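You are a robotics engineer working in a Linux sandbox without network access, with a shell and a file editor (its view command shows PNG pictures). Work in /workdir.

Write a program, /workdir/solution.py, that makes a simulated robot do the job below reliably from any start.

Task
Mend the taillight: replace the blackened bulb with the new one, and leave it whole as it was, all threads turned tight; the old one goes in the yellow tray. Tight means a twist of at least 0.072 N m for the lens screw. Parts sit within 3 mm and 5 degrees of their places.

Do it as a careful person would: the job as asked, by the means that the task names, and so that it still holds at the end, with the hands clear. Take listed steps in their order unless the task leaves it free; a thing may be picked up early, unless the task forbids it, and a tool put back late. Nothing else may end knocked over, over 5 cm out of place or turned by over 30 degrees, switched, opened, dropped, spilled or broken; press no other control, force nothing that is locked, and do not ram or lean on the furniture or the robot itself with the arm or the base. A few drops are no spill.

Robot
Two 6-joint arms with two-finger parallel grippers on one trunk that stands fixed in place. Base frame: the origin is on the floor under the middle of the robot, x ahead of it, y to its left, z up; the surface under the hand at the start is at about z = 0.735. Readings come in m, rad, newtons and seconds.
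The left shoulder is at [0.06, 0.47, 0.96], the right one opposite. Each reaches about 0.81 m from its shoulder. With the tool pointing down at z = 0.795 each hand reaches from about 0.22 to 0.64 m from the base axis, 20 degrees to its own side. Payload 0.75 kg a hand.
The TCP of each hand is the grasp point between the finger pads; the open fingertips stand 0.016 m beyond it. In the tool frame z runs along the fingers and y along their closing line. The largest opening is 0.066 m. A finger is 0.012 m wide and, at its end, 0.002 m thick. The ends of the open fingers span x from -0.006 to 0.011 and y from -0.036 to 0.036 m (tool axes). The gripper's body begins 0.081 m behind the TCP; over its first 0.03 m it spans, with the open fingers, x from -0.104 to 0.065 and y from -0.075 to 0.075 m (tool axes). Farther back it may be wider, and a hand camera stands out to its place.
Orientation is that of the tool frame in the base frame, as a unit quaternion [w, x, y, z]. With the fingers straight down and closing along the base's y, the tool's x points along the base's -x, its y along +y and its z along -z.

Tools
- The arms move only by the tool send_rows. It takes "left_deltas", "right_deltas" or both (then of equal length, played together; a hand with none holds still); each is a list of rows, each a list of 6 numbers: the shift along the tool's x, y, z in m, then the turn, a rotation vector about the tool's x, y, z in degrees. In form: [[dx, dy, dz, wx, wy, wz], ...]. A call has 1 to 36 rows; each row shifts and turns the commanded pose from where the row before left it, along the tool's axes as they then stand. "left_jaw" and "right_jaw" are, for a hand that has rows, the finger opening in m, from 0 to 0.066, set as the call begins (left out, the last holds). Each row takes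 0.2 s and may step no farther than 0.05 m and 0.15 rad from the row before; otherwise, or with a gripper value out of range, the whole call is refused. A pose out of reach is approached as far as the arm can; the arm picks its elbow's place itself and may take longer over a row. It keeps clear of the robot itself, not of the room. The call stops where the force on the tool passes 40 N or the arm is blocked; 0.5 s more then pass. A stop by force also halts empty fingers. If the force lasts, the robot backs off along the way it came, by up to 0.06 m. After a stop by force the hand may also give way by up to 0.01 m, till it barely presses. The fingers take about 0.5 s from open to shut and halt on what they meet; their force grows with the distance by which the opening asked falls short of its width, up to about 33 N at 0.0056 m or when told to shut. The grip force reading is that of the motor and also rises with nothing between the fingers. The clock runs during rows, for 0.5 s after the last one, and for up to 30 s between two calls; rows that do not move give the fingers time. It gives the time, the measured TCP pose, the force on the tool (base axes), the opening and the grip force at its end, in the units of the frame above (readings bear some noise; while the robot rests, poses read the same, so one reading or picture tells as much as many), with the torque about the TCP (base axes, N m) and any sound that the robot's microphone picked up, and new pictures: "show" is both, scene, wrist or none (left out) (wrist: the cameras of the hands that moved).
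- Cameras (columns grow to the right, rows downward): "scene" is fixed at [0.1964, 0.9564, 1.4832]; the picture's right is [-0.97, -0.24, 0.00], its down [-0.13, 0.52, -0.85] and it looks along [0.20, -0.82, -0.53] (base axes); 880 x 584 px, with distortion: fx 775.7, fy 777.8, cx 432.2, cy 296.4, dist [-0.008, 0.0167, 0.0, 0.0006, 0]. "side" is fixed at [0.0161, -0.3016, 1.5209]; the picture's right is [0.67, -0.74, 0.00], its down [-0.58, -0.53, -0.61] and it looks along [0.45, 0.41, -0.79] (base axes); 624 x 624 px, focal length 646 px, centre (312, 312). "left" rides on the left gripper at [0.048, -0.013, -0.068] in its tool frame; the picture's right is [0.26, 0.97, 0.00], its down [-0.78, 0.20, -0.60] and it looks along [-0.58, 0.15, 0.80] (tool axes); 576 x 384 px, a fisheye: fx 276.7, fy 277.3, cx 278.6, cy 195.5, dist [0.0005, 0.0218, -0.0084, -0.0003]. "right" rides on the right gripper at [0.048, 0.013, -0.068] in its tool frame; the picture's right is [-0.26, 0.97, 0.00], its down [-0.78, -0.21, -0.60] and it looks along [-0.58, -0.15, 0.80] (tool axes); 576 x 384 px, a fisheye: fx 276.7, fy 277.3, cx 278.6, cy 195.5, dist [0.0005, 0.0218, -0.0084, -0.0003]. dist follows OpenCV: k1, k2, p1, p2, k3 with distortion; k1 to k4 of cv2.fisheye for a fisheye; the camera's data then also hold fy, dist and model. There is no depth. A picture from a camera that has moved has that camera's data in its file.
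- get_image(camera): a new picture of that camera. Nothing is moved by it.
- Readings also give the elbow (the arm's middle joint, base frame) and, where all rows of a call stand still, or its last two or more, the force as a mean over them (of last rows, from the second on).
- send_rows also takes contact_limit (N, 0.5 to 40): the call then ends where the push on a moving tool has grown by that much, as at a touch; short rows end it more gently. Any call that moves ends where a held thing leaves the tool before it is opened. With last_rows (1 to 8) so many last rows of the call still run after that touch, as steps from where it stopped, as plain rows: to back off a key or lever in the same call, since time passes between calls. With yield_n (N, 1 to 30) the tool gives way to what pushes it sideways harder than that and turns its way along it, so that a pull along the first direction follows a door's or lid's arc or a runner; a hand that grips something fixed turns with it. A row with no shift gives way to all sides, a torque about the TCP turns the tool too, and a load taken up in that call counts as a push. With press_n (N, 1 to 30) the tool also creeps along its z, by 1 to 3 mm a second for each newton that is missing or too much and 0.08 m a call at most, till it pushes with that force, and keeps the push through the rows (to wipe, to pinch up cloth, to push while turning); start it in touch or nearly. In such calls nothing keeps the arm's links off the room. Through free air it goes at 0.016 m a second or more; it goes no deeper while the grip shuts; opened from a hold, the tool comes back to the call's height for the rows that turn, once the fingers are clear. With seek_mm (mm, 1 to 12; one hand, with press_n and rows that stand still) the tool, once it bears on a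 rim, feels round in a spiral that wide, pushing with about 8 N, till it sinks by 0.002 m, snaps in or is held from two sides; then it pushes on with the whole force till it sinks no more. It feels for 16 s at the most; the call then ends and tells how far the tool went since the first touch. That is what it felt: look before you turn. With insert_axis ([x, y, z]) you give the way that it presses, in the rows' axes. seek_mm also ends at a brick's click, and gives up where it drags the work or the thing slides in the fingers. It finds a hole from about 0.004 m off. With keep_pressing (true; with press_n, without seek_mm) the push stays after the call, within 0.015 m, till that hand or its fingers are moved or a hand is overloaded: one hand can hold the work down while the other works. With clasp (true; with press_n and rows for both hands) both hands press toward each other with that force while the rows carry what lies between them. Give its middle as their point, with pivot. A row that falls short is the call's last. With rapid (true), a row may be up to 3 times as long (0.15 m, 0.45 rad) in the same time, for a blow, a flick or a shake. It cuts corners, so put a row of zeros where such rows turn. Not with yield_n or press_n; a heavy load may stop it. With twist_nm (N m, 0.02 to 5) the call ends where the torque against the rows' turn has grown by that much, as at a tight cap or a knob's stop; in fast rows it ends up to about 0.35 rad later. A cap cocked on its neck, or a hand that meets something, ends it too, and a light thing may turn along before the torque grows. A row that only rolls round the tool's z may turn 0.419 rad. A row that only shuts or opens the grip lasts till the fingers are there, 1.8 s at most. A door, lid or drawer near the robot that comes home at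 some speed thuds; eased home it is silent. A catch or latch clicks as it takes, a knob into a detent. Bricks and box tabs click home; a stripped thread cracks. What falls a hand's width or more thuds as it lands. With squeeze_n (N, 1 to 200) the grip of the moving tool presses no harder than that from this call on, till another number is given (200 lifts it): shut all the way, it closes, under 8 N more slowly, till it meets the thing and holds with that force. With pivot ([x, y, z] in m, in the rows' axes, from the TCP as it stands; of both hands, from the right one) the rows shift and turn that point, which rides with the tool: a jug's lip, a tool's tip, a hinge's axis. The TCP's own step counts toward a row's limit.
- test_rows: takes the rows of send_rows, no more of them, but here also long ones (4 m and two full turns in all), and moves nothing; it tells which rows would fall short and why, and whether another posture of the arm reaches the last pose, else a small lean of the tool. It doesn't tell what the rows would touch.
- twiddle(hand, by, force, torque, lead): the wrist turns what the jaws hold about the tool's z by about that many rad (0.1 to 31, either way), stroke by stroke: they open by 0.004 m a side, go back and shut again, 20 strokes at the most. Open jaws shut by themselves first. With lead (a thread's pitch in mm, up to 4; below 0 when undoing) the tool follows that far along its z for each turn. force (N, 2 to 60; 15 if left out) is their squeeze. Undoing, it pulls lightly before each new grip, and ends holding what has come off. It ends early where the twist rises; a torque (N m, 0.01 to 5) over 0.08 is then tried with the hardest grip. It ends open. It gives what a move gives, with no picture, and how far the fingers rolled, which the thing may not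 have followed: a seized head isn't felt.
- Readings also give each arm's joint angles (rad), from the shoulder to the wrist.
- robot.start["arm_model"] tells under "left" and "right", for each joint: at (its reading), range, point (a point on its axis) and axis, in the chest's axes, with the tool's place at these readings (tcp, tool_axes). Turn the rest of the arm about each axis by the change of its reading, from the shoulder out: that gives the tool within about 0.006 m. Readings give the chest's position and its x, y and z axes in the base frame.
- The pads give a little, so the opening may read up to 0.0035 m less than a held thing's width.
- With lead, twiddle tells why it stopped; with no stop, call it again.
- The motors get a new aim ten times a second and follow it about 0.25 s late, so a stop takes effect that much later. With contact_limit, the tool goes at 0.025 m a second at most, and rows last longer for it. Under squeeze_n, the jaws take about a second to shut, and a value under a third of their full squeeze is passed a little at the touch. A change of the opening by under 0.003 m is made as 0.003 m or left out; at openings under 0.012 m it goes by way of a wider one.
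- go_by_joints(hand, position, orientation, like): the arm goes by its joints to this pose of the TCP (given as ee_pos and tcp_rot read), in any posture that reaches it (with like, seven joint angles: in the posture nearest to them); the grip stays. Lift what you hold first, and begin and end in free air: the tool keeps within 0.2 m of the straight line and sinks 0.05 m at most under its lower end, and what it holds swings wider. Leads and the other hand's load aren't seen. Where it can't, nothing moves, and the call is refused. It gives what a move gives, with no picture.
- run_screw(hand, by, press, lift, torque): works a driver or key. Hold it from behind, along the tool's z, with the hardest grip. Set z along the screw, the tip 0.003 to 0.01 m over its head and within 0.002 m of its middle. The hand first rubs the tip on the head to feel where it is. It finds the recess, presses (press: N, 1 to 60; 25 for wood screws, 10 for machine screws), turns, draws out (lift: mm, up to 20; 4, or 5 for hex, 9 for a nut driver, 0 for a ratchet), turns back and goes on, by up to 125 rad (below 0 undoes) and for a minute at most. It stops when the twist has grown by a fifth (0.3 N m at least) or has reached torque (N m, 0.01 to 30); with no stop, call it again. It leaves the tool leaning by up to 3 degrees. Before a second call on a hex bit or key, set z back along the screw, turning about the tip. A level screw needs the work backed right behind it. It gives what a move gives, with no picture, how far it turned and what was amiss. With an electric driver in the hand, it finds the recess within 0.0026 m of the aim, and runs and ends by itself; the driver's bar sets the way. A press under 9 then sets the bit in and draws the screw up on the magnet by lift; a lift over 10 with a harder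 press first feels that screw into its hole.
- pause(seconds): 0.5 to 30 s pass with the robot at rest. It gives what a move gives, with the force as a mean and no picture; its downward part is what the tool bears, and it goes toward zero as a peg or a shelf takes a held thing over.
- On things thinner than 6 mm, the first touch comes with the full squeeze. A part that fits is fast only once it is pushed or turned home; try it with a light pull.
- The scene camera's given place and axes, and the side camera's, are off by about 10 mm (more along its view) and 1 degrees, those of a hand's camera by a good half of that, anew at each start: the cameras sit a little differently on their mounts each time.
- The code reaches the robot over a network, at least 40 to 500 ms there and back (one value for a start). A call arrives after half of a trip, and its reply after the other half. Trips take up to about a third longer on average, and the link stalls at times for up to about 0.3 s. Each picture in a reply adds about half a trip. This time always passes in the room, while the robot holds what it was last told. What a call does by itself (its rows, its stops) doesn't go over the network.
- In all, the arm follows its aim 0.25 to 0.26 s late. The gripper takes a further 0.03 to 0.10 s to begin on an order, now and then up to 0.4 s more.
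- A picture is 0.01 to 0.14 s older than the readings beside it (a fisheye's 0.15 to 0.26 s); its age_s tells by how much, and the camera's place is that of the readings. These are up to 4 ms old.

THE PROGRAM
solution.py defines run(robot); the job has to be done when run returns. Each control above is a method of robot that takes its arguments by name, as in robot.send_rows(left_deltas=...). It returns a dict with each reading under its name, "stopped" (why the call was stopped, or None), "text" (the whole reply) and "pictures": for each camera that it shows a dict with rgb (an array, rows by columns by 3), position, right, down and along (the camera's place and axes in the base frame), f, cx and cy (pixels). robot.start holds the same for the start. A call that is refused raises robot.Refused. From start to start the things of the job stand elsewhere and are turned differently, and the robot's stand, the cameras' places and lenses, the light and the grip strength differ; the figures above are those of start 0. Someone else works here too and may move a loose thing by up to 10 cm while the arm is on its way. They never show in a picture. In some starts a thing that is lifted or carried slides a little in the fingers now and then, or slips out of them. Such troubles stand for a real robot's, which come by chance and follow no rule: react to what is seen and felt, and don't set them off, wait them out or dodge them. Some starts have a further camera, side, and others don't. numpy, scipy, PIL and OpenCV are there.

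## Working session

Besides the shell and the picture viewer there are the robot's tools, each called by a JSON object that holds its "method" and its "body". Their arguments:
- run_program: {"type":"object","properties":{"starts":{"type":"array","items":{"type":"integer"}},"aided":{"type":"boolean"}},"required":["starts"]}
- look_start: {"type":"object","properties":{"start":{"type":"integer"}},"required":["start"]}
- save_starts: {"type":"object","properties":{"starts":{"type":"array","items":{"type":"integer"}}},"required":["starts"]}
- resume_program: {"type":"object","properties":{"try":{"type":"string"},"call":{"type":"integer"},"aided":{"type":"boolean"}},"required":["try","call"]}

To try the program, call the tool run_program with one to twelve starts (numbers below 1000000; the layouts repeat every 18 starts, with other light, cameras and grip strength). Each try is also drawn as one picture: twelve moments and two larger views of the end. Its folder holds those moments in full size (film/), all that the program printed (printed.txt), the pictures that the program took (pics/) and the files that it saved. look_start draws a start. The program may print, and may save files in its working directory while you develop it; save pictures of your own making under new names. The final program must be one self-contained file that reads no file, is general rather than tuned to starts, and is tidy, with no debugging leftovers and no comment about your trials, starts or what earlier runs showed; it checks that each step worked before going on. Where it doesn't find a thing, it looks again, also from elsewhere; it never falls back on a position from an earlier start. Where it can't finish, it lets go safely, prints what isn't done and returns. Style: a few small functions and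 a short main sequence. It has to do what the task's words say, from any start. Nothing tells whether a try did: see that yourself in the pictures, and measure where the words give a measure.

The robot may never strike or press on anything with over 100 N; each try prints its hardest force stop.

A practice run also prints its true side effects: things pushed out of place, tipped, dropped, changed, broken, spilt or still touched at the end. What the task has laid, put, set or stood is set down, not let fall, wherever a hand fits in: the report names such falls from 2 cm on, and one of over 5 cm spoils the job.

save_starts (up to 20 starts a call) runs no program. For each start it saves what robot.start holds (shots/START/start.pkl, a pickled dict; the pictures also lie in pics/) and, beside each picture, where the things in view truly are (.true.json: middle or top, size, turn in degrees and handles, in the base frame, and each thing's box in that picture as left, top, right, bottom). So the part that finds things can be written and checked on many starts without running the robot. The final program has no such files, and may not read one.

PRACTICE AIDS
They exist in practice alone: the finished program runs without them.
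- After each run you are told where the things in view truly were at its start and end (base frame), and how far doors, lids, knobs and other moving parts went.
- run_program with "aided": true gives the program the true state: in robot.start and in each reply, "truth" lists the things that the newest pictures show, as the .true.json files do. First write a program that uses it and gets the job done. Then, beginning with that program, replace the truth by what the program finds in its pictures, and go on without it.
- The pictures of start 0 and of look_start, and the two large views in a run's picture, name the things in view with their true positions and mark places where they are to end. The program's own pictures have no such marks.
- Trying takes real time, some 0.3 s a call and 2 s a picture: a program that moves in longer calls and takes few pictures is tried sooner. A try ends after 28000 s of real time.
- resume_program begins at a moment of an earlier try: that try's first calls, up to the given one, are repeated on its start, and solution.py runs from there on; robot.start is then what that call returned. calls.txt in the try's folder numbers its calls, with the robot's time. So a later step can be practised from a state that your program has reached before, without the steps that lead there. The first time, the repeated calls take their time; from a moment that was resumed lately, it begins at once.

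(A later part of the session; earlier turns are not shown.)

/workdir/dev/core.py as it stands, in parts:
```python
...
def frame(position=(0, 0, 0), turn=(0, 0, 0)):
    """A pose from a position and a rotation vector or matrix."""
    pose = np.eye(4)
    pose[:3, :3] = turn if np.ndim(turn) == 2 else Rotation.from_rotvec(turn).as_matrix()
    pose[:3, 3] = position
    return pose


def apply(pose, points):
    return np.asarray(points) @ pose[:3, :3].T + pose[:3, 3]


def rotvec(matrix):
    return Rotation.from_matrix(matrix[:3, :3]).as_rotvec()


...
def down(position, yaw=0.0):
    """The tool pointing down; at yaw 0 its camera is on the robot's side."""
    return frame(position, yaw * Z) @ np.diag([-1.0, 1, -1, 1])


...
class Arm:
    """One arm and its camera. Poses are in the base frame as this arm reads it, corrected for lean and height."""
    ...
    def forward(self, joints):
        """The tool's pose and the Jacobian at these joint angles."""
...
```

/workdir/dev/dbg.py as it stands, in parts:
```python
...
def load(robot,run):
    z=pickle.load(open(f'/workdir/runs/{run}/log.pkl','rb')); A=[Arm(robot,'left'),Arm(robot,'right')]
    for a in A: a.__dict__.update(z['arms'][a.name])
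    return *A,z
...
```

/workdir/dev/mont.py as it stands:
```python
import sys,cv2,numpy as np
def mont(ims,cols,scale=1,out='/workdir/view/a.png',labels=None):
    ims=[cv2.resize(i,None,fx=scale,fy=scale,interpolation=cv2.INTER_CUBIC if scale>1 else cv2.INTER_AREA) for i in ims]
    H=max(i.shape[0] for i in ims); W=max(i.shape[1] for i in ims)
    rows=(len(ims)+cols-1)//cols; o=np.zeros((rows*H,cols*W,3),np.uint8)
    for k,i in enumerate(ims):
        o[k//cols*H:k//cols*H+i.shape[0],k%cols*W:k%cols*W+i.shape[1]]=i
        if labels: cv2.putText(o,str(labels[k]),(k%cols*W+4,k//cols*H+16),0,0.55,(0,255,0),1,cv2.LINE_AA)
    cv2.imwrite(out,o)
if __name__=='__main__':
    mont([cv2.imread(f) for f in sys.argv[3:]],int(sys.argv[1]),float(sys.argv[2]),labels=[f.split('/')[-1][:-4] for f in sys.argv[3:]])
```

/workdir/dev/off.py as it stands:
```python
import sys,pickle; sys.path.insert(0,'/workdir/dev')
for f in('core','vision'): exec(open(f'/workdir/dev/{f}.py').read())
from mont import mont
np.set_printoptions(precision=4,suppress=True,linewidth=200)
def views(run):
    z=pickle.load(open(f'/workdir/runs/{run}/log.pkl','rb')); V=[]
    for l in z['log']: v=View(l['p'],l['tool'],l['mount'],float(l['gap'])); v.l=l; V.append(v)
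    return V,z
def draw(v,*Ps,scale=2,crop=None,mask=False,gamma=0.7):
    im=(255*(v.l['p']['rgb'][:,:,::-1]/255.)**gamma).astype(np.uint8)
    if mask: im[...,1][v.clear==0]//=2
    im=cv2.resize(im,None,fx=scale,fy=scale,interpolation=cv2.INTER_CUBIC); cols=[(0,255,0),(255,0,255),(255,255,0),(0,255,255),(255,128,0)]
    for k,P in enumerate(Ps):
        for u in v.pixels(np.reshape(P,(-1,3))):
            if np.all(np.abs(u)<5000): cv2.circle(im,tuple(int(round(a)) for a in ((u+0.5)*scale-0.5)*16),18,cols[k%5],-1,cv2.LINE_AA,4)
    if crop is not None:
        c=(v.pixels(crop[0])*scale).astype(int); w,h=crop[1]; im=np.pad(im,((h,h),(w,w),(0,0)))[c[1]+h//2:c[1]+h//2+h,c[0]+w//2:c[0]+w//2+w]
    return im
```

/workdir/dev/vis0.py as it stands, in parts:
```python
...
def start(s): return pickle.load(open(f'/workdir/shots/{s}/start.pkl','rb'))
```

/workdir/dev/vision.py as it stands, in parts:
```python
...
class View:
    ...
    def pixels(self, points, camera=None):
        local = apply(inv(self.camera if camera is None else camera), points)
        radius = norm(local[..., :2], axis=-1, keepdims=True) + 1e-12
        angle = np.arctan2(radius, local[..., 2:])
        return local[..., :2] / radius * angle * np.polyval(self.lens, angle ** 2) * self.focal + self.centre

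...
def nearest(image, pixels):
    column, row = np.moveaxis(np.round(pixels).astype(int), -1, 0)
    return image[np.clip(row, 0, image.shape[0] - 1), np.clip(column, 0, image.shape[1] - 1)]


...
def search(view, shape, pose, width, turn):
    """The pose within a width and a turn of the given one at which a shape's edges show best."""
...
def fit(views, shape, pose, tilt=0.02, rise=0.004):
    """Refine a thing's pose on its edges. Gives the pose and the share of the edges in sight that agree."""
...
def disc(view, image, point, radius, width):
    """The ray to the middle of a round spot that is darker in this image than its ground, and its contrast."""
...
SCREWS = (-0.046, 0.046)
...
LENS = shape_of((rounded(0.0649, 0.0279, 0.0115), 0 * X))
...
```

{"method": "run_program", "body": {"starts": [5,12,16], "aided": true}}

```text
start 5: the program ran to its end; ended at 155 s after 99 calls; force stops 0; side effects: none; picture: runs/033_start5/film.png
truly, at the start (base frame, m): taillight body middle [0.315, -0.043, 0.767], turned -74.0 degrees; red tail lens middle [0.322, -0.041, 0.773], turned -74.0 degrees; new bulb middle [0.467, -0.231, 0.759], turned -157.0 degrees; lens screw middle [0.309, 0.003, 0.787], turned -74.0 degrees; lens screw middle [0.334, -0.085, 0.787], turned -74.0 degrees; yellow tray top [0.43, 0.099, 0.749], turned -84.0 degrees; yellow tray middle [0.43, 0.099, 0.76], turned -84.0 degrees; orange cross screwdriver middle [0.313, -0.253, 0.76], turned -84.0 degrees; taillight parts board middle [0.389, -0.105, 0.746], turned -84.0 degrees; taillight leaflet middle [0.723, -0.157, 0.868], turned -82.0 degrees; orange work shirt middle [0.589, 0.395, 0.781], its own corners (two of the hem, then the upper outer ends) [[0.549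, 0.435, 0.737], [0.483, 0.36, 0.737], [0.605, 0.335, 0.736], [0.513, 0.501, 0.736]], the middle of its top edge [0.59, 0.397, 0.737], 12% lying open
truly, at the end (base frame, m): taillight body middle [0.315, -0.043, 0.767], turned -74.0 degrees; red tail lens middle [0.322, -0.041, 0.773], turned -74.0 degrees; new bulb middle [0.467, -0.231, 0.759], turned -157.0 degrees; lens screw middle [0.309, 0.003, 0.787], turned -74.0 degrees; lens screw middle [0.334, -0.085, 0.787], turned -74.0 degrees; yellow tray top [0.43, 0.099, 0.749], turned -84.0 degrees; orange cross screwdriver middle [0.313, -0.253, 0.76], turned -84.0 degrees; taillight parts board middle [0.389, -0.105, 0.746], turned -84.0 degrees; yellow tray middle [0.43, 0.099, 0.76], turned -84.0 degrees; orange work shirt middle [0.589, 0.395, 0.781], its own corners (two of the hem, then the upper outer ends) [[0.549, 0.435, 0.737], [0.483, 0.36, 0.737], [0.605, 0.335, 0.736], [0.513, 0.501, 0.736]], the middle of its top edge [0.59, 0.397, 0.737], 12% lying open; taillight leaflet middle [0.723, -0.157, 0.868], turned -82.0 degrees
cal 0.918918918918919 [-3.6392 -1.6808 -0.1352]
True True True True True True True True True skip 0.3725043401176906 3.14146160942253
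True skip 0.5368921483654667 -3.140650202400318
cal 0.6351351351351351 [ 9.7497  4.5519 -4.0068]
True True True True True True True True True skip 0.30189705469586414 3.140477066913496
True skip 0.4731377445950576 3.1408524120972015

start 12: the program ran to its end; ended at 154 s after 99 calls; force stops 0; side effects: none; picture: runs/033_start12/film.png
truly, at the start (base frame, m): taillight body middle [0.318, -0.045, 0.767], turned -105.0 degrees; red tail lens middle [0.324, -0.047, 0.773], turned -105.0 degrees; new bulb middle [0.496, -0.201, 0.754], turned 125.0 degrees; lens screw middle [0.337, -0.002, 0.787], turned -105.0 degrees; lens screw middle [0.312, -0.091, 0.787], turned -105.0 degrees; yellow tray top [0.44, 0.087, 0.749], turned -89.0 degrees; yellow tray middle [0.44, 0.087, 0.76], turned -89.0 degrees; orange cross screwdriver middle [0.294, -0.255, 0.76], turned -89.0 degrees; taillight parts board middle [0.382, -0.114, 0.746], turned -89.0 degrees; taillight leaflet middle [0.74, -0.021, 0.868], turned -91.0 degrees
truly, at the end (base frame, m): taillight body middle [0.318, -0.045, 0.767], turned -105.0 degrees; red tail lens middle [0.324, -0.047, 0.773], turned -105.0 degrees; new bulb middle [0.496, -0.201, 0.754], turned 125.0 degrees; lens screw middle [0.337, -0.002, 0.787], turned -105.0 degrees; lens screw middle [0.312, -0.091, 0.787], turned -105.0 degrees; yellow tray top [0.44, 0.087, 0.749], turned -89.0 degrees; orange cross screwdriver middle [0.294, -0.255, 0.76], turned -89.0 degrees; taillight parts board middle [0.382, -0.114, 0.746], turned -89.0 degrees; yellow tray middle [0.44, 0.087, 0.76], turned -89.0 degrees; orange work shirt middle [0.589, 0.445, 0.781], its own corners (two of the hem,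 then the upper outer ends) [[0.549, 0.485, 0.737], [0.483, 0.411, 0.737], [0.605, 0.385, 0.736], [0.513, 0.552, 0.736]], the middle of its top edge [0.59, 0.447, 0.737], 12% lying open
cal 1.0 [ 4.2399  1.963  -7.9506]
True True True True True True True True True skip 0.37850049557277426 3.1395882134627793
True skip 0.5423802846509983 -3.1404839169148984
cal 0.7567567567567568 [ 4.274  -0.1811 -4.3875]
True True True True True True True True True skip 0.29790360203171123 3.1396351951258197
True skip 0.4695863799749556 3.141031800715403

start 16: the program ran to its end; ended at 190 s after 99 calls; force stops 0; side effects: none; picture: runs/033_start16/film.png
truly, at the start (base frame, m): taillight body middle [0.328, 0.012, 0.767], turned -88.0 degrees; red tail lens middle [0.334, 0.012, 0.773], turned -88.0 degrees; new bulb middle [0.489, -0.167, 0.754], turned 31.0 degrees; lens screw middle [0.332, 0.058, 0.787], turned -88.0 degrees; lens screw middle [0.336, -0.034, 0.787], turned -88.0 degrees; yellow tray top [0.425, 0.113, 0.749], turned -86.0 degrees; orange cross screwdriver middle [0.3, -0.237, 0.76], turned -86.0 degrees; taillight parts board middle [0.379, -0.091, 0.746], turned -86.0 degrees; yellow tray middle [0.425, 0.113, 0.76], turned -86.0 degrees; taillight leaflet middle [0.727, -0.099, 0.868], turned -88.0 degrees
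truly, at the end (base frame, m): taillight body middle [0.328, 0.012, 0.767], turned -88.0 degrees; red tail lens middle [0.334, 0.012, 0.773], turned -88.0 degrees; new bulb middle [0.489, -0.167, 0.754], turned 31.0 degrees; lens screw middle [0.332, 0.058, 0.787], turned -88.0 degrees; lens screw middle [0.336, -0.034, 0.787], turned -88.0 degrees; yellow tray top [0.425, 0.113, 0.749], turned -86.0 degrees; orange cross screwdriver middle [0.3, -0.237, 0.76], turned -86.0 degrees; taillight parts board middle [0.379, -0.091, 0.746], turned -86.0 degrees; yellow tray middle [0.425, 0.113, 0.76], turned -86.0 degrees; orange work shirt middle [0.589, 0.445, 0.781], its own corners (two of the hem, then the upper outer ends) [[0.549, 0.485, 0.737], [0.483, 0.41, 0.737], [0.605, 0.385, 0.736], [0.513, 0.551, 0.736]], the middle of its top edge [0.59, 0.447, 0.737], 12% lying open
cal 0.9256756756756757 [-6.2095  2.1331  2.7403]
True True True True True True True True True skip 0.33237536218761454 -3.1403607878136057
True skip 0.5004764383132243 -3.1408485549070004
cal 0.831081081081081 [ 2.0679  4.2453 -2.0348]
True True True True True True True True True skip 0.3527944933559685 3.1401449883697072
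True skip 0.5189564820215589 3.1409448086743
```

```bash
cd /workdir/dev; cat > j2.py <<'E'
from off import *
import types
for s in(5,12,16):
    V,z=views(f'033_start{s}'); T=z['W']; rob=types.SimpleNamespace(start=z['start']); I=[]
    for h in('left','right'):
        a=Arm(rob,h); U=[v for v in V if v.l['h']==h and 'q' in v.l]; D=[]
        for v in U:
            W=search(v,LENS,T,0.035,0.14); W,q=fit([v],LENS,W,0.3,0.06); W,q=fit([v],LENS,W,0.3,0.06); D.append((v,q,T@inv(W)@v.tool))
            if s==12: I.append(draw(v,apply(W,LENS[0][:,0]),scale=1))
        def f(o):
            out=[]
            for v,q,tr in D:
                j=v.l['q']; p=v.tool@inv(a.forward(j)[0])@a.forward(j+o[:6])[0]; Wm=p@inv(tr)@T; out+=list((Wm[:3,3]-T[:3,3])/0.002*(q>0.75))+list(rotvec(Wm@inv(T))/0.015*(q>0.75))
            return np.r_[out,o/0.1]
        o=least_squares(f,np.zeros(6),loss='soft_l1'); print(s,h,np.degrees(o.x).round(1)); r=o.fun[:-6].reshape(-1,6)*[2,2,2,.86,.86,.86]; r0=f(np.zeros(6))[:-6].reshape(-1,6)*[2,2,2,.86,.86,.86]
        for (v,q,tr),x,x0 in zip(D,r,r0): print(' %.2f'%q,v.l['q'].round(1),'tcp',((tr[:3,3]-v.tool[:3,3])*1e3).round(0),x0[3:].round(0),'res',x.round(1))
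    if s==12: mont(I,5,0.6)
E
python3 j2.py
```

```text
5 left [ 0.  -1.4  1.6  1.8 -2.7 -0.7]
 0.99 [ 1.1  0.8  0.9 -0.   1.4  0. ] tcp [-3. -5.  7.] [ 3. -1.  1.] res [ 0.3 -1.7 -1.1  0.3 -0.7  0. ]
 0.84 [ 1.1  0.8  1.   0.   1.3 -1.5] tcp [-10.  -4.   4.] [ 5.  3. -1.] res [ 2.4 -0.9  1.8  1.9  3.2 -1.1]
 0.96 [ 1.1  0.7  1.1 -0.   1.3  1.5] tcp [-5. -7.  6.] [ 3. -0.  0.] res [-0.1  0.1 -0.3 -0.4  0.4 -0. ]
 0.90 [ 1.1  0.8  0.9 -0.   1.3 -2.7] tcp [-12.  -6.   6.] [2. 4. 0.] res [ 2.  -1.  -1.3 -0.5  4.4 -0.2]
 0.82 [ 1.1  0.7  1.   0.   1.7 -0. ] tcp [ 2. -1. -4.] [ 6. -2.  1.] res [-1.6  1.3  3.7  2.8 -1.6  0.8]
 0.86 [ 1.1  0.4  1.6 -0.   0.6  0. ] tcp [ 1. 10.  3.] [ 8. -1.  2.] res [-1.6 -2.3  1.4  5.4 -0.6  2. ]
 0.86 [ 1.3  0.5  1.5 -0.5  0.8  1.1] tcp [-7. -6.  5.] [ 2. -1.  0.] res [-0.5  1.9 -1.1 -0.4  0.2 -0.6]
 0.99 [ 0.9  0.5  1.5  0.5  0.8 -1.1] tcp [-1. -1.  7.] [ 4.  2. -2.] res [ 0.7  0.9 -0.1  1.4  0.8 -0.3]
 0.52 [ 0.9  0.5  1.8  1.4  0.6 -1.9] tcp [ -4.  40. -12.] [-0. -0. -0.] res [ 0. -0.  0. -0. -0. -0.]
 0.57 [1.1 0.3 2.1 3.  0.  0.8] tcp [ -2.   8. -10.] [ 0. -0. -0.] res [-0.  0. -0.  0.  0.  0.]
5 right [-1.4 -0.3  0.3  2.5  1.  -0.4]
 0.98 [ 1.   0.5  1.4 -0.   1.1  0. ] tcp [-1. -7.  1.] [-1. -2.  2.] res [ 0.5 -0.3 -0.2 -0.6  0.7 -0.2]
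 0.90 [ 1.   0.6  1.5 -0.   1.   1.5] tcp [ 5. -4.  0.] [ 2. -5.  2.] res [-1.4 -0.2  0.6  2.2 -2.3  0. ]
 0.73 [ 1.   0.4  1.5 -0.   1.1 -1.5] tcp [-4.  7.  6.] [ 0. -0.  0.] res [ 0. -0. -0.  0.  0. -0.]
 0.71 [ 1.   0.5  1.4 -0.   1.1  2.7] tcp [-8. -6. -1.] [0. 0. 0.] res [ 0.  0.  0.  0.  0. -0.]
 0.97 [ 1.   0.4  1.5 -0.   1.5  0. ] tcp [ 1. -7.  0.] [-2. -3.  1.] res [-1.2  0.4  0.5 -1.1 -0.4 -0.6]
 0.89 [ 1.   0.2  1.9 -0.   0.5  0. ] tcp [  4. -11.  -2.] [-2. -2.  2.] res [ 0.   0.3  0.  -1.5 -0.1 -0.8]
 0.89 [ 0.8  0.3  1.9  0.6  0.7 -1.2] tcp [ 3. -5.  5.] [-1. -3.  2.] res [ 0.5  0.6 -1.9  0.1 -0.5  0.1]
 0.91 [ 1.2  0.3  1.9 -0.6  0.7  1.2] tcp [  3. -11.  -3.] [-0. -1.  3.] res [ 0.2  0.6 -0.2 -0.6  0.7 -0.1]
 0.76 [ 0.7  0.4  2.1  1.6  0.6 -2.2] tcp [11. -2.  4.] [-3. -3.  1.] res [-0.4 -2.1  1.1 -0.9 -1.3 -1.1]
 0.92 [ 1.   0.1  2.4  3.   0.1 -0.5] tcp [10. -7.  2.] [-2. -1.  3.] res [ 0.4  1.   0.2 -0.5 -0.3 -0.2]
12 left [ 0.  -0.5  0.6  0.9 -1.3  1. ]
 0.90 [ 1.1  0.8  0.8 -0.   1.4  0. ] tcp [-2. -2.  2.] [ 2.  0. -1.] res [ 0.2 -1.1 -0.3  0.6  0.4  0.1]
 0.57 [ 1.1  0.9  0.9 -0.   1.3 -1.5] tcp [-4.  3. -3.] [ 0.  0. -0.] res [ 0. -0.  0.  0.  0. -0.]
 0.99 [1.1 0.7 1.  0.  1.3 1.5] tcp [-2. -2.  2.] [ 1. -0. -1.] res [ 0.5 -1.1 -0.4  0.   0.   0.2]
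 0.56 [ 1.1  0.8  0.9 -0.   1.3 -2.7] tcp [-14. -19.  -4.] [-0.  0.  0.] res [ 0.  0.  0. -0.  0.  0.]
 0.89 [1.1 0.7 1.  0.  1.7 0. ] tcp [ -7. -10.  -3.] [ 0.  2. -2.] res [ 0.8  3.5  2.8 -1.1  1.7 -0.8]
 0.95 [ 1.1  0.4  1.6 -0.   0.6  0. ] tcp [-2. -1.  3.] [ 2.  0. -1.] res [-0.1 -0.1 -0.3  0.2  0.8 -0.1]
 0.98 [ 1.3  0.5  1.5 -0.5  0.8  1. ] tcp [-5. -3.  1.] [ 1. -0. -1.] res [ 0.7 -0.5 -0.5 -0.2  0.7 -0.8]
 0.98 [ 0.9  0.5  1.5  0.5  0.8 -1.1] tcp [ 2. -1.  1.] [ 2. -1. -2.] res [-0.4  0.2  0.8  0.5 -0.4  0.2]
 0.89 [ 0.9  0.5  1.7  1.4  0.6 -1.9] tcp [ 4.  1. -0.] [ 0. -1. -2.] res [-0.6  1.   0.7  0.4  0.   0.1]
 0.95 [1.1 0.3 2.1 2.7 0.  1. ] tcp [-1.  6.  1.] [-2. -2. -2.] res [-0.2 -1.  -2.5 -0.8 -0.2 -0.1]
12 right [ 1.3 -0.5  0.7 -2.1 -1.8 -2. ]
 0.97 [ 1.   0.5  1.4 -0.   1.1  0. ] tcp [1. 5. 1.] [-1.  1. -4.] res [-1.1 -0.3  0.3 -0.7 -1.3 -0.3]
 0.92 [ 1.   0.6  1.5 -0.   1.   1.5] tcp [-2.  7.  2.] [ 1.  3. -4.] res [-0.4  0.1  0.1  1.2  0.   0.3]
 0.77 [ 1.   0.4  1.5 -0.   1.1 -1.5] tcp [-9.  2. -1.] [-2.  6. -4.] res [ 1.6  0.4  1.1 -1.8  2.8  0.5]
 0.88 [ 1.   0.5  1.4 -0.   1.1  2.7] tcp [-4.  1.  2.] [-2.  4. -4.] res [ 0.4  2.4 -0.2 -1.7  1.   0. ]
 0.94 [ 1.   0.4  1.5 -0.   1.5  0. ] tcp [ 0.  2. -1.] [-1.  2. -4.] res [ 0.1  0.3  0.  -0.5 -0.2 -0. ]
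 0.51 [ 1.   0.2  1.9 -0.   0.5  0. ] tcp [-17. -21.   4.] [ 0.  0. -0.] res [ 0.  0. -0.  0.  0.  0.]
 0.94 [ 0.8  0.3  1.9  0.6  0.7 -1.2] tcp [-3.  2. -1.] [-0.  3. -4.] res [ 0.3 -0.9  0.2 -0.6 -0.3 -0.3]
 0.90 [ 1.2  0.3  1.9 -0.6  0.7  1.2] tcp [-8. 10.  3.] [ 0.  3. -5.] res [-0.3 -0.7 -0.5  0.3  0.8 -0. ]
 0.62 [ 0.7  0.4  2.1  1.6  0.6 -2.2] tcp [  3. -34.  -6.] [-0. -0. -0.] res [ 0.  0. -0. -0. -0.  0.]
 0.73 [ 1.   0.1  2.4  3.1  0.1 -0.6] tcp [-13.  -1.  -5.] [ 0.  0. -0.] res [-0. -0. -0. -0.  0. -0.]
16 left [-1.4 -0.5  0.8  3.3 -0.4 -1.3]
 0.93 [ 1.   0.6  1.2 -0.   1.2  0. ] tcp [ 2.  4. -1.] [ 3. -3. -1.] res [-0.2  0.   1.3  1.1 -0.8  0.2]
 0.96 [ 1.   0.7  1.3 -0.   1.1 -1.5] tcp [-2.  3. -0.] [ 2. -1. -2.] res [ 1.2 -0.1  1.4  0.7  1.6 -0.3]
 0.96 [ 1.   0.6  1.3 -0.   1.2  1.5] tcp [-1.  4. -0.] [ 3. -2. -1.] res [ 0.5 -0.4  0.5  0.9  0.6  0.3]
 0.63 [ 1.   0.6  1.2  0.   1.2 -2.7] tcp [-14.   1.  -1.] [ 0.  0. -0.] res [ 0.  0.  0. -0.  0.  0.]
 0.97 [1.  0.5 1.3 0.  1.6 0. ] tcp [-2.  1. -0.] [ 2. -3. -1.] res [-0.5 -0.2  0.8 -0.1  0.1 -0. ]
 0.96 [ 1.   0.3  1.8  0.   0.5 -0. ] tcp [3. 3. 2.] [ 0. -2. -3.] res [ 0.6  0.4 -1.  -0.9  0.2 -0.6]
 0.92 [ 1.2  0.4  1.7 -0.5  0.7  1.1] tcp [ 1.  7. -3.] [ 0. -2. -2.] res [ 0.2 -0.   0.2 -0.4  0.6 -0.1]
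 0.97 [ 0.9  0.4  1.7  0.5  0.7 -1.1] tcp [5. 3. 4.] [ 2. -1. -2.] res [-0.1 -0.3 -0.8 -0.1  0.1  0. ]
 0.98 [ 0.8  0.4  2.   1.5  0.6 -2.1] tcp [12.  7.  5.] [ 1. -0. -3.] res [-0.4 -1.  -1.2 -0.2  0.1  0.1]
 0.91 [1.  0.2 2.2 3.  0.1 0.7] tcp [ 7. 11. -1.] [-0. -1. -3.] res [-0.2  0.2 -0.8 -0.1 -0.   0.2]
16 right [ 1.5 -0.3 -0.1 -2.4 -1.4  2.5]
 0.97 [ 1.1  0.7  1.  -0.   1.3  0. ] tcp [-1.  9.  5.] [-0.  2.  1.] res [-0.7 -0.3 -0.4  0.4 -0.5  0.5]
 0.95 [ 1.1  0.7  1.1 -0.   1.2  1.5] tcp [-3.  8.  4.] [-1.  3.  0.] res [-0.4  0.6 -0.2 -0.2  0.5  0. ]
 0.94 [ 1.1  0.6  1.2 -0.   1.2 -1.5] tcp [-2.  7.  4.] [-1.  2.  0.] res [ 0.6  0.7 -0.1 -0.2 -0.5 -0. ]
 0.88 [ 1.1  0.7  1.1 -0.   1.2  2.7] tcp [-2.  5.  4.] [-1.  2.  1.] res [-0.5  1.9  0.1 -0.7 -0.3  0.2]
 0.93 [ 1.1  0.6  1.2 -0.   1.6 -0. ] tcp [2. 5. 1.] [-1.  3.  0.] res [ 0.2 -0.2 -0.1 -0.9 -1.  -0.1]
 0.64 [ 1.1  0.4  1.7 -0.   0.6  0. ] tcp [  0. -39.  12.] [-0. -0. -0.] res [ 0.  0. -0.  0. -0. -0.]
 0.62 [ 0.9  0.5  1.6  0.5  0.7 -1.1] tcp [ -1. -19.   2.] [0. 0. 0.] res [-0.  0.  0. -0. -0. -0.]
 0.92 [ 1.2  0.5  1.6 -0.5  0.7  1.1] tcp [-8. 12.  7.] [-2.  2. -1.] res [ 0.6 -0.7 -0.8  0.   0.4  0.2]
 0.94 [ 0.8  0.5  1.9  1.4  0.6 -2. ] tcp [-8.  5. -2.] [ 2.  1. -1.] res [ 0.2 -1.2  0.7  0.3  0.1 -0.2]
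 0.85 [ 1.   0.2  2.2  3.1  0.1 -0.6] tcp [-14.   6.  -1.] [ 2. -0. -1.] res [ 0.6 -0.9  0.8  0.8  0.3  0.6]
```

View /workdir/view/a.png

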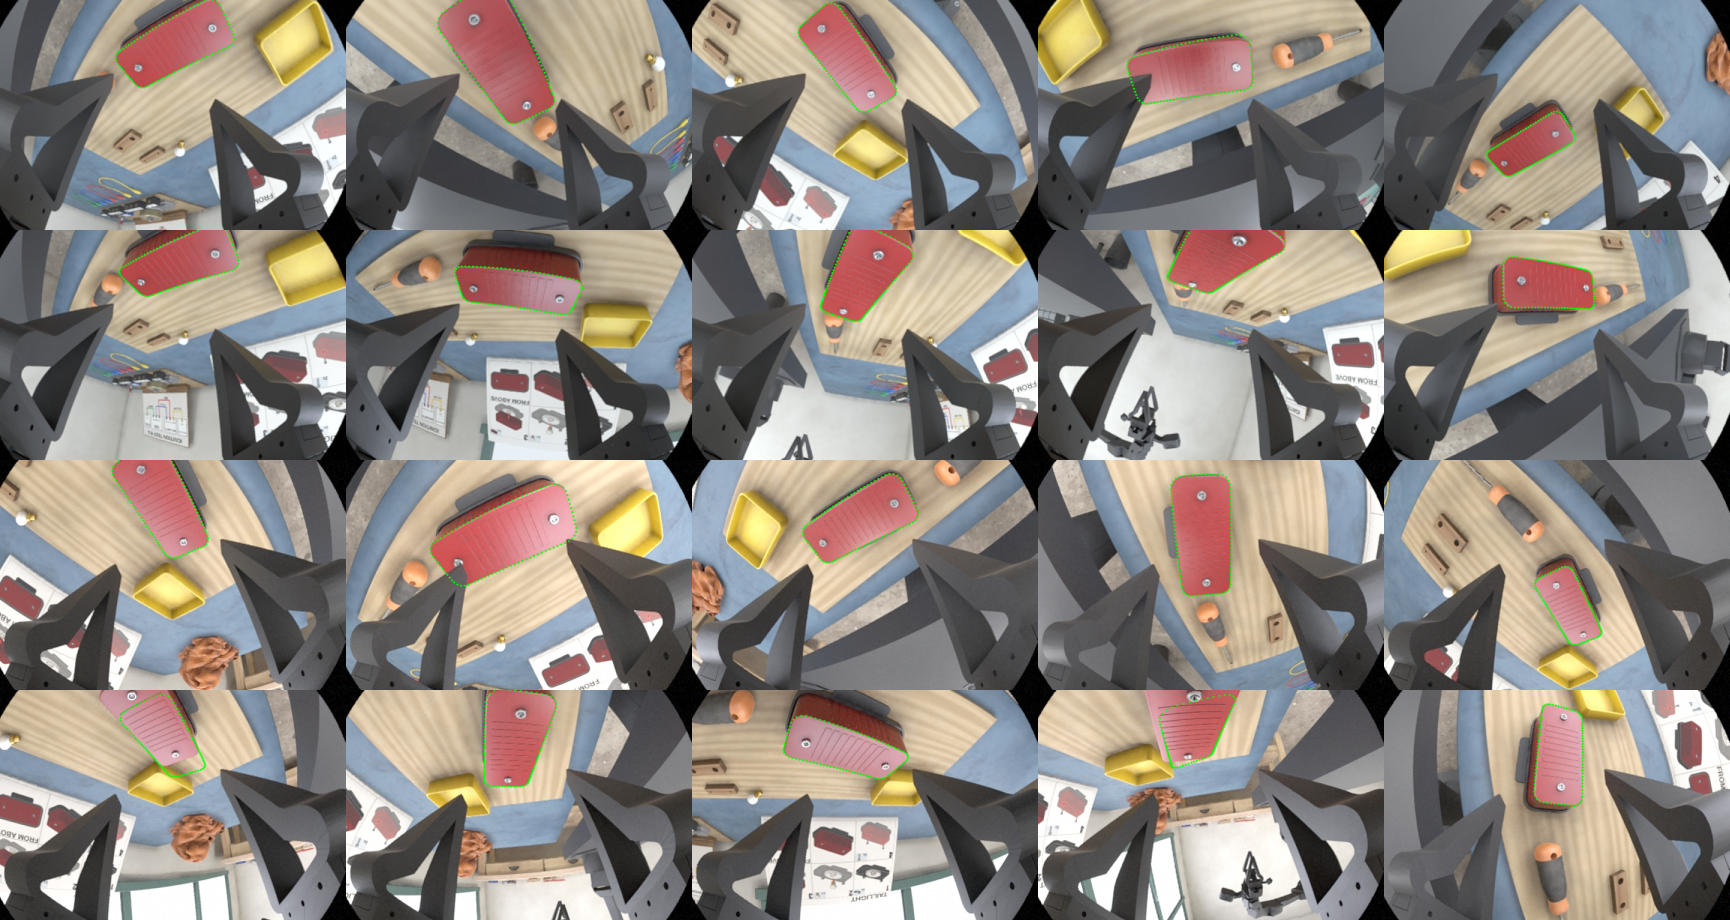

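```bash
cd /workdir/dev
cat > j3.py <<'E'
from off import *
import types,time
def redness(rgb): return np.log((rgb[...,0]+8)*(rgb[...,2]+8)/(rgb[...,1]+8)**2)
for s in(5,12,16):
    V,z=views(f'033_start{s}'); T=z['W']; rob=types.SimpleNamespace(start=z['start'])
    for h in('left','right'):
        a=Arm(rob,h); U=[v for v in V if v.l['h']==h and 'q' in v.l]; D=[]
        print('fk',np.abs([(a.forward(v.l['q'])[0]-v.tool)[:3,3] for v in U]).max(0)*1e3,end=' ')
        for v in U:
            for x in SCREWS:
                P=apply(T,[x,0,0.0025]); ray,c=disc(v,redness(v.rgb),P,0.0043,0.03)
                if c>0.25 and nearest(v.clear,v.pixels(v.camera[:3,3]+ray))>0: D.append((v,x,v.camera[:3,:3].T@ray,c))
        def f(o):
            W=T@frame([o[6],o[7],0],o[8]*Z); out=[]
            for v,x,ray,c in D:
                p=apply(inv(a.forward(v.l['q']+o[:6])[0]@v.l['mount']),apply(W,[x,0,0.0025])); out+=list(np.cross(p,ray)/0.0005)
            return np.r_[out,o[:6]/0.035]
        o=least_squares(f,np.zeros(9),loss='soft_l1',x_scale=0.01); o=least_squares(f,o.x,loss='cauchy',x_scale=0.01)
        print(s,h,len(D),np.degrees(o.x[:6]).round(1),(o.x[6:8]*1e3).round(1),np.degrees(o.x[8]).round(1),'\n res',(norm(o.fun[:-6].reshape(-1,3),axis=1)*0.5).round(1),'minc %.2f'%min(d[3] for d in D))
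E
python3 j3.py
```

```text
fk [1.0697 0.3368 0.7241] 5 left 18 [-0.  -0.4  0.   1.7 -1.9 -1. ] [3.3 1.6] -0.4 
 res [0.3 0.3 0.2 0.5 0.1 0.3 0.3 0.6 0.5 0.6 0.6 0.8 0.6 0.3 0.6 0.4 0.1 0.3] minc 0.29
fk [0.5456 0.6385 0.6397] 5 right 19 [-0.  -0.4  0.4  2.6  0.9 -0.1] [-9.2 -7.6] 0.8 
 res [ 0.3  0.9  0.8  0.1  1.3  0.6  1.6  0.9  0.4  0.4  0.4  0.9  0.4  0.7 20.1  0.2  0.6  0.8  0.1] minc 0.30
fk [0.6679 0.4995 0.3938] 12 left 19 [-0.   0.   0.   0.9 -1.3  0.7] [2.  2.2] -0.4 
 res [0.7 0.7 0.3 0.1 0.5 0.5 0.4 0.6 0.7 0.4 0.7 0.7 0.6 0.6 0.6 0.2 0.  0.5 0.3] minc 0.28
fk [0.57   0.2975 0.5535] 12 right 18 [ 0.  -0.2  0.3 -2.3 -1.7 -2.7] [ 2.3 12.2] -0.5 
 res [0.5 0.9 0.4 0.7 0.4 0.8 0.2 1.1 0.4 0.3 0.5 0.5 0.6 0.3 0.3 0.2 0.6 0.5] minc 0.26
fk [0.6697 0.3784 0.5745] 16 left 19 [ 0.  -0.2  0.5  3.6 -0.4 -0.6] [  7.3 -11. ] -0.5 
 res [0.3 0.3 0.3 0.4 0.2 0.3 0.1 0.1 0.1 0.2 0.7 0.5 0.1 0.5 0.5 0.8 0.6 0.8 0.6] minc 0.30
fk [0.7056 0.6043 0.624 ] 16 right 19 [-0.  -0.  -0.4 -2.7 -1.5  2. ] [ 6.9 14.2] -0.7 
 res [0.3 0.2 0.7 0.5 0.2 0.5 0.7 0.9 1.1 0.9 0.7 0.8 0.2 0.2 0.5 0.8 0.8 0.  0.1] minc 0.27
```

```bash
cd /workdir/dev; python3 - <<'E'
from off import *
import types
for s in(0,7):
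  st=pickle.load(open(f'/workdir/shots/{s}/start.pkl','rb')); rob=types.SimpleNamespace(start=st); print(st['chest position'],st['chest axes'])
  for h in('left','right'):
    a=Arm(rob,h); print(h,np.array(st['arm_model'][h]['range']).tolist())
    pose=np.eye(4)
    for ax,p,an in zip(a.axes,a.points,-a.zero):
        print('  ',pose[:3,:3]@ax,apply(pose,p)); pose=pose@frame(p,ax*an)@frame(-p)
    print((pose@a.tool)[:3].round(4).tolist())
E
```

```text
[-0.0001, 0.0001, 0.9601] [[1.0, -0.0002, 0.0], [0.0002, 1.0, 0.0], [0.0, 0.0, 1.0]]
left [[-3.05433, 3.05433], [-1.81514, 1.22173], [0.0, 0.0], [0.03491, 3.10669], [-3.05433, 3.05433], [-1.8326, 2.19911], [-3.05433, 3.05433]]
   [ 0.  0. -1.] [0.0599 0.4701 0.912 ]
   [-0.0001  1.      0.    ] [0.0599 0.4701 0.9601]
   [-0.0001  1.     -0.    ] [0.1195 0.4701 1.2601]
   [-0.0001  0.0001 -1.    ] [0.1194 0.4701 1.46  ]
   [-0.  1.  0.] [0.1194 0.4701 1.56  ]
   [-0.  0. -1.] [0.1194 0.4701 1.6648]
[[1.0, 0.0009, -0.0008, 0.1193], [-0.0009, 1.0, 0.0, 0.4701], [0.0008, -0.0, 1.0, 1.7599]]
right [[-3.05433, 3.05433], [-1.81514, 1.22173], [0.0, 0.0], [0.03491, 3.10669], [-3.05433, 3.05433], [-1.8326, 2.19911], [-3.05433, 3.05433]]
   [0. 0. 1.] [ 0.0599 -0.4699  0.9121]
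   [0. 1. 0.] [ 0.0599 -0.4699  0.9601]
   [0. 1. 0.] [ 0.1194 -0.4699  1.2601]
   [ 0.     -0.0001  1.    ] [ 0.1194 -0.4699  1.4601]
   [0. 1. 0.] [ 0.1194 -0.4699  1.5602]
   [ 0.     -0.0001  1.    ] [ 0.1193 -0.4699  1.6649]
[[1.0, -0.0007, -0.0008, 0.1193], [0.0007, 1.0, -0.0, -0.4699], [0.0008, 0.0, 1.0, 1.7599]]
[-0.0, -0.0002, 0.96] [[1.0, -0.0002, 0.0], [0.0002, 1.0, 0.0], [0.0, 0.0, 1.0]]
left [[-3.05433, 3.05433], [-1.81514, 1.22173], [0.0, 0.0], [0.03491, 3.10669], [-3.05433, 3.05433], [-1.8326, 2.19911], [-3.05433, 3.05433]]
   [ 0.  0. -1.] [0.06   0.4698 0.9119]
   [-0.  1.  0.] [0.06   0.4698 0.96  ]
   [-0.  1. -0.] [0.1195 0.4698 1.26  ]
   [ 0.0001 -0.     -1.    ] [0.1195 0.4698 1.46  ]
   [-0.0001  1.     -0.    ] [0.1195 0.4698 1.56  ]
   [ 0.0001  0.     -1.    ] [0.1195 0.4698 1.6648]
[[1.0, 0.0008, -0.0009, 0.1195], [-0.0008, 1.0, 0.0, 0.4698], [0.0009, -0.0, 1.0, 1.7598]]
right [[-3.05433, 3.05433], [-1.81514, 1.22173], [0.0, 0.0], [0.03491, 3.10669], [-3.05433, 3.05433], [-1.8326, 2.19911], [-3.05433, 3.05433]]
   [0. 0. 1.] [ 0.06   -0.4702  0.912 ]
   [0. 1. 0.] [ 0.06   -0.4702  0.96  ]
   [ 0.  1. -0.] [ 0.1195 -0.4702  1.26  ]
   [-0.0002 -0.      1.    ] [ 0.1195 -0.4702  1.46  ]
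   [-0.  1.  0.] [ 0.1194 -0.4702  1.5599]
   [-0.0002 -0.0001  1.    ] [ 0.1194 -0.4703  1.6646]
[[1.0, -0.0008, -0.001, 0.1193], [0.0008, 1.0, -0.0001, -0.4702], [0.001, 0.0001, 1.0, 1.7596]]
```

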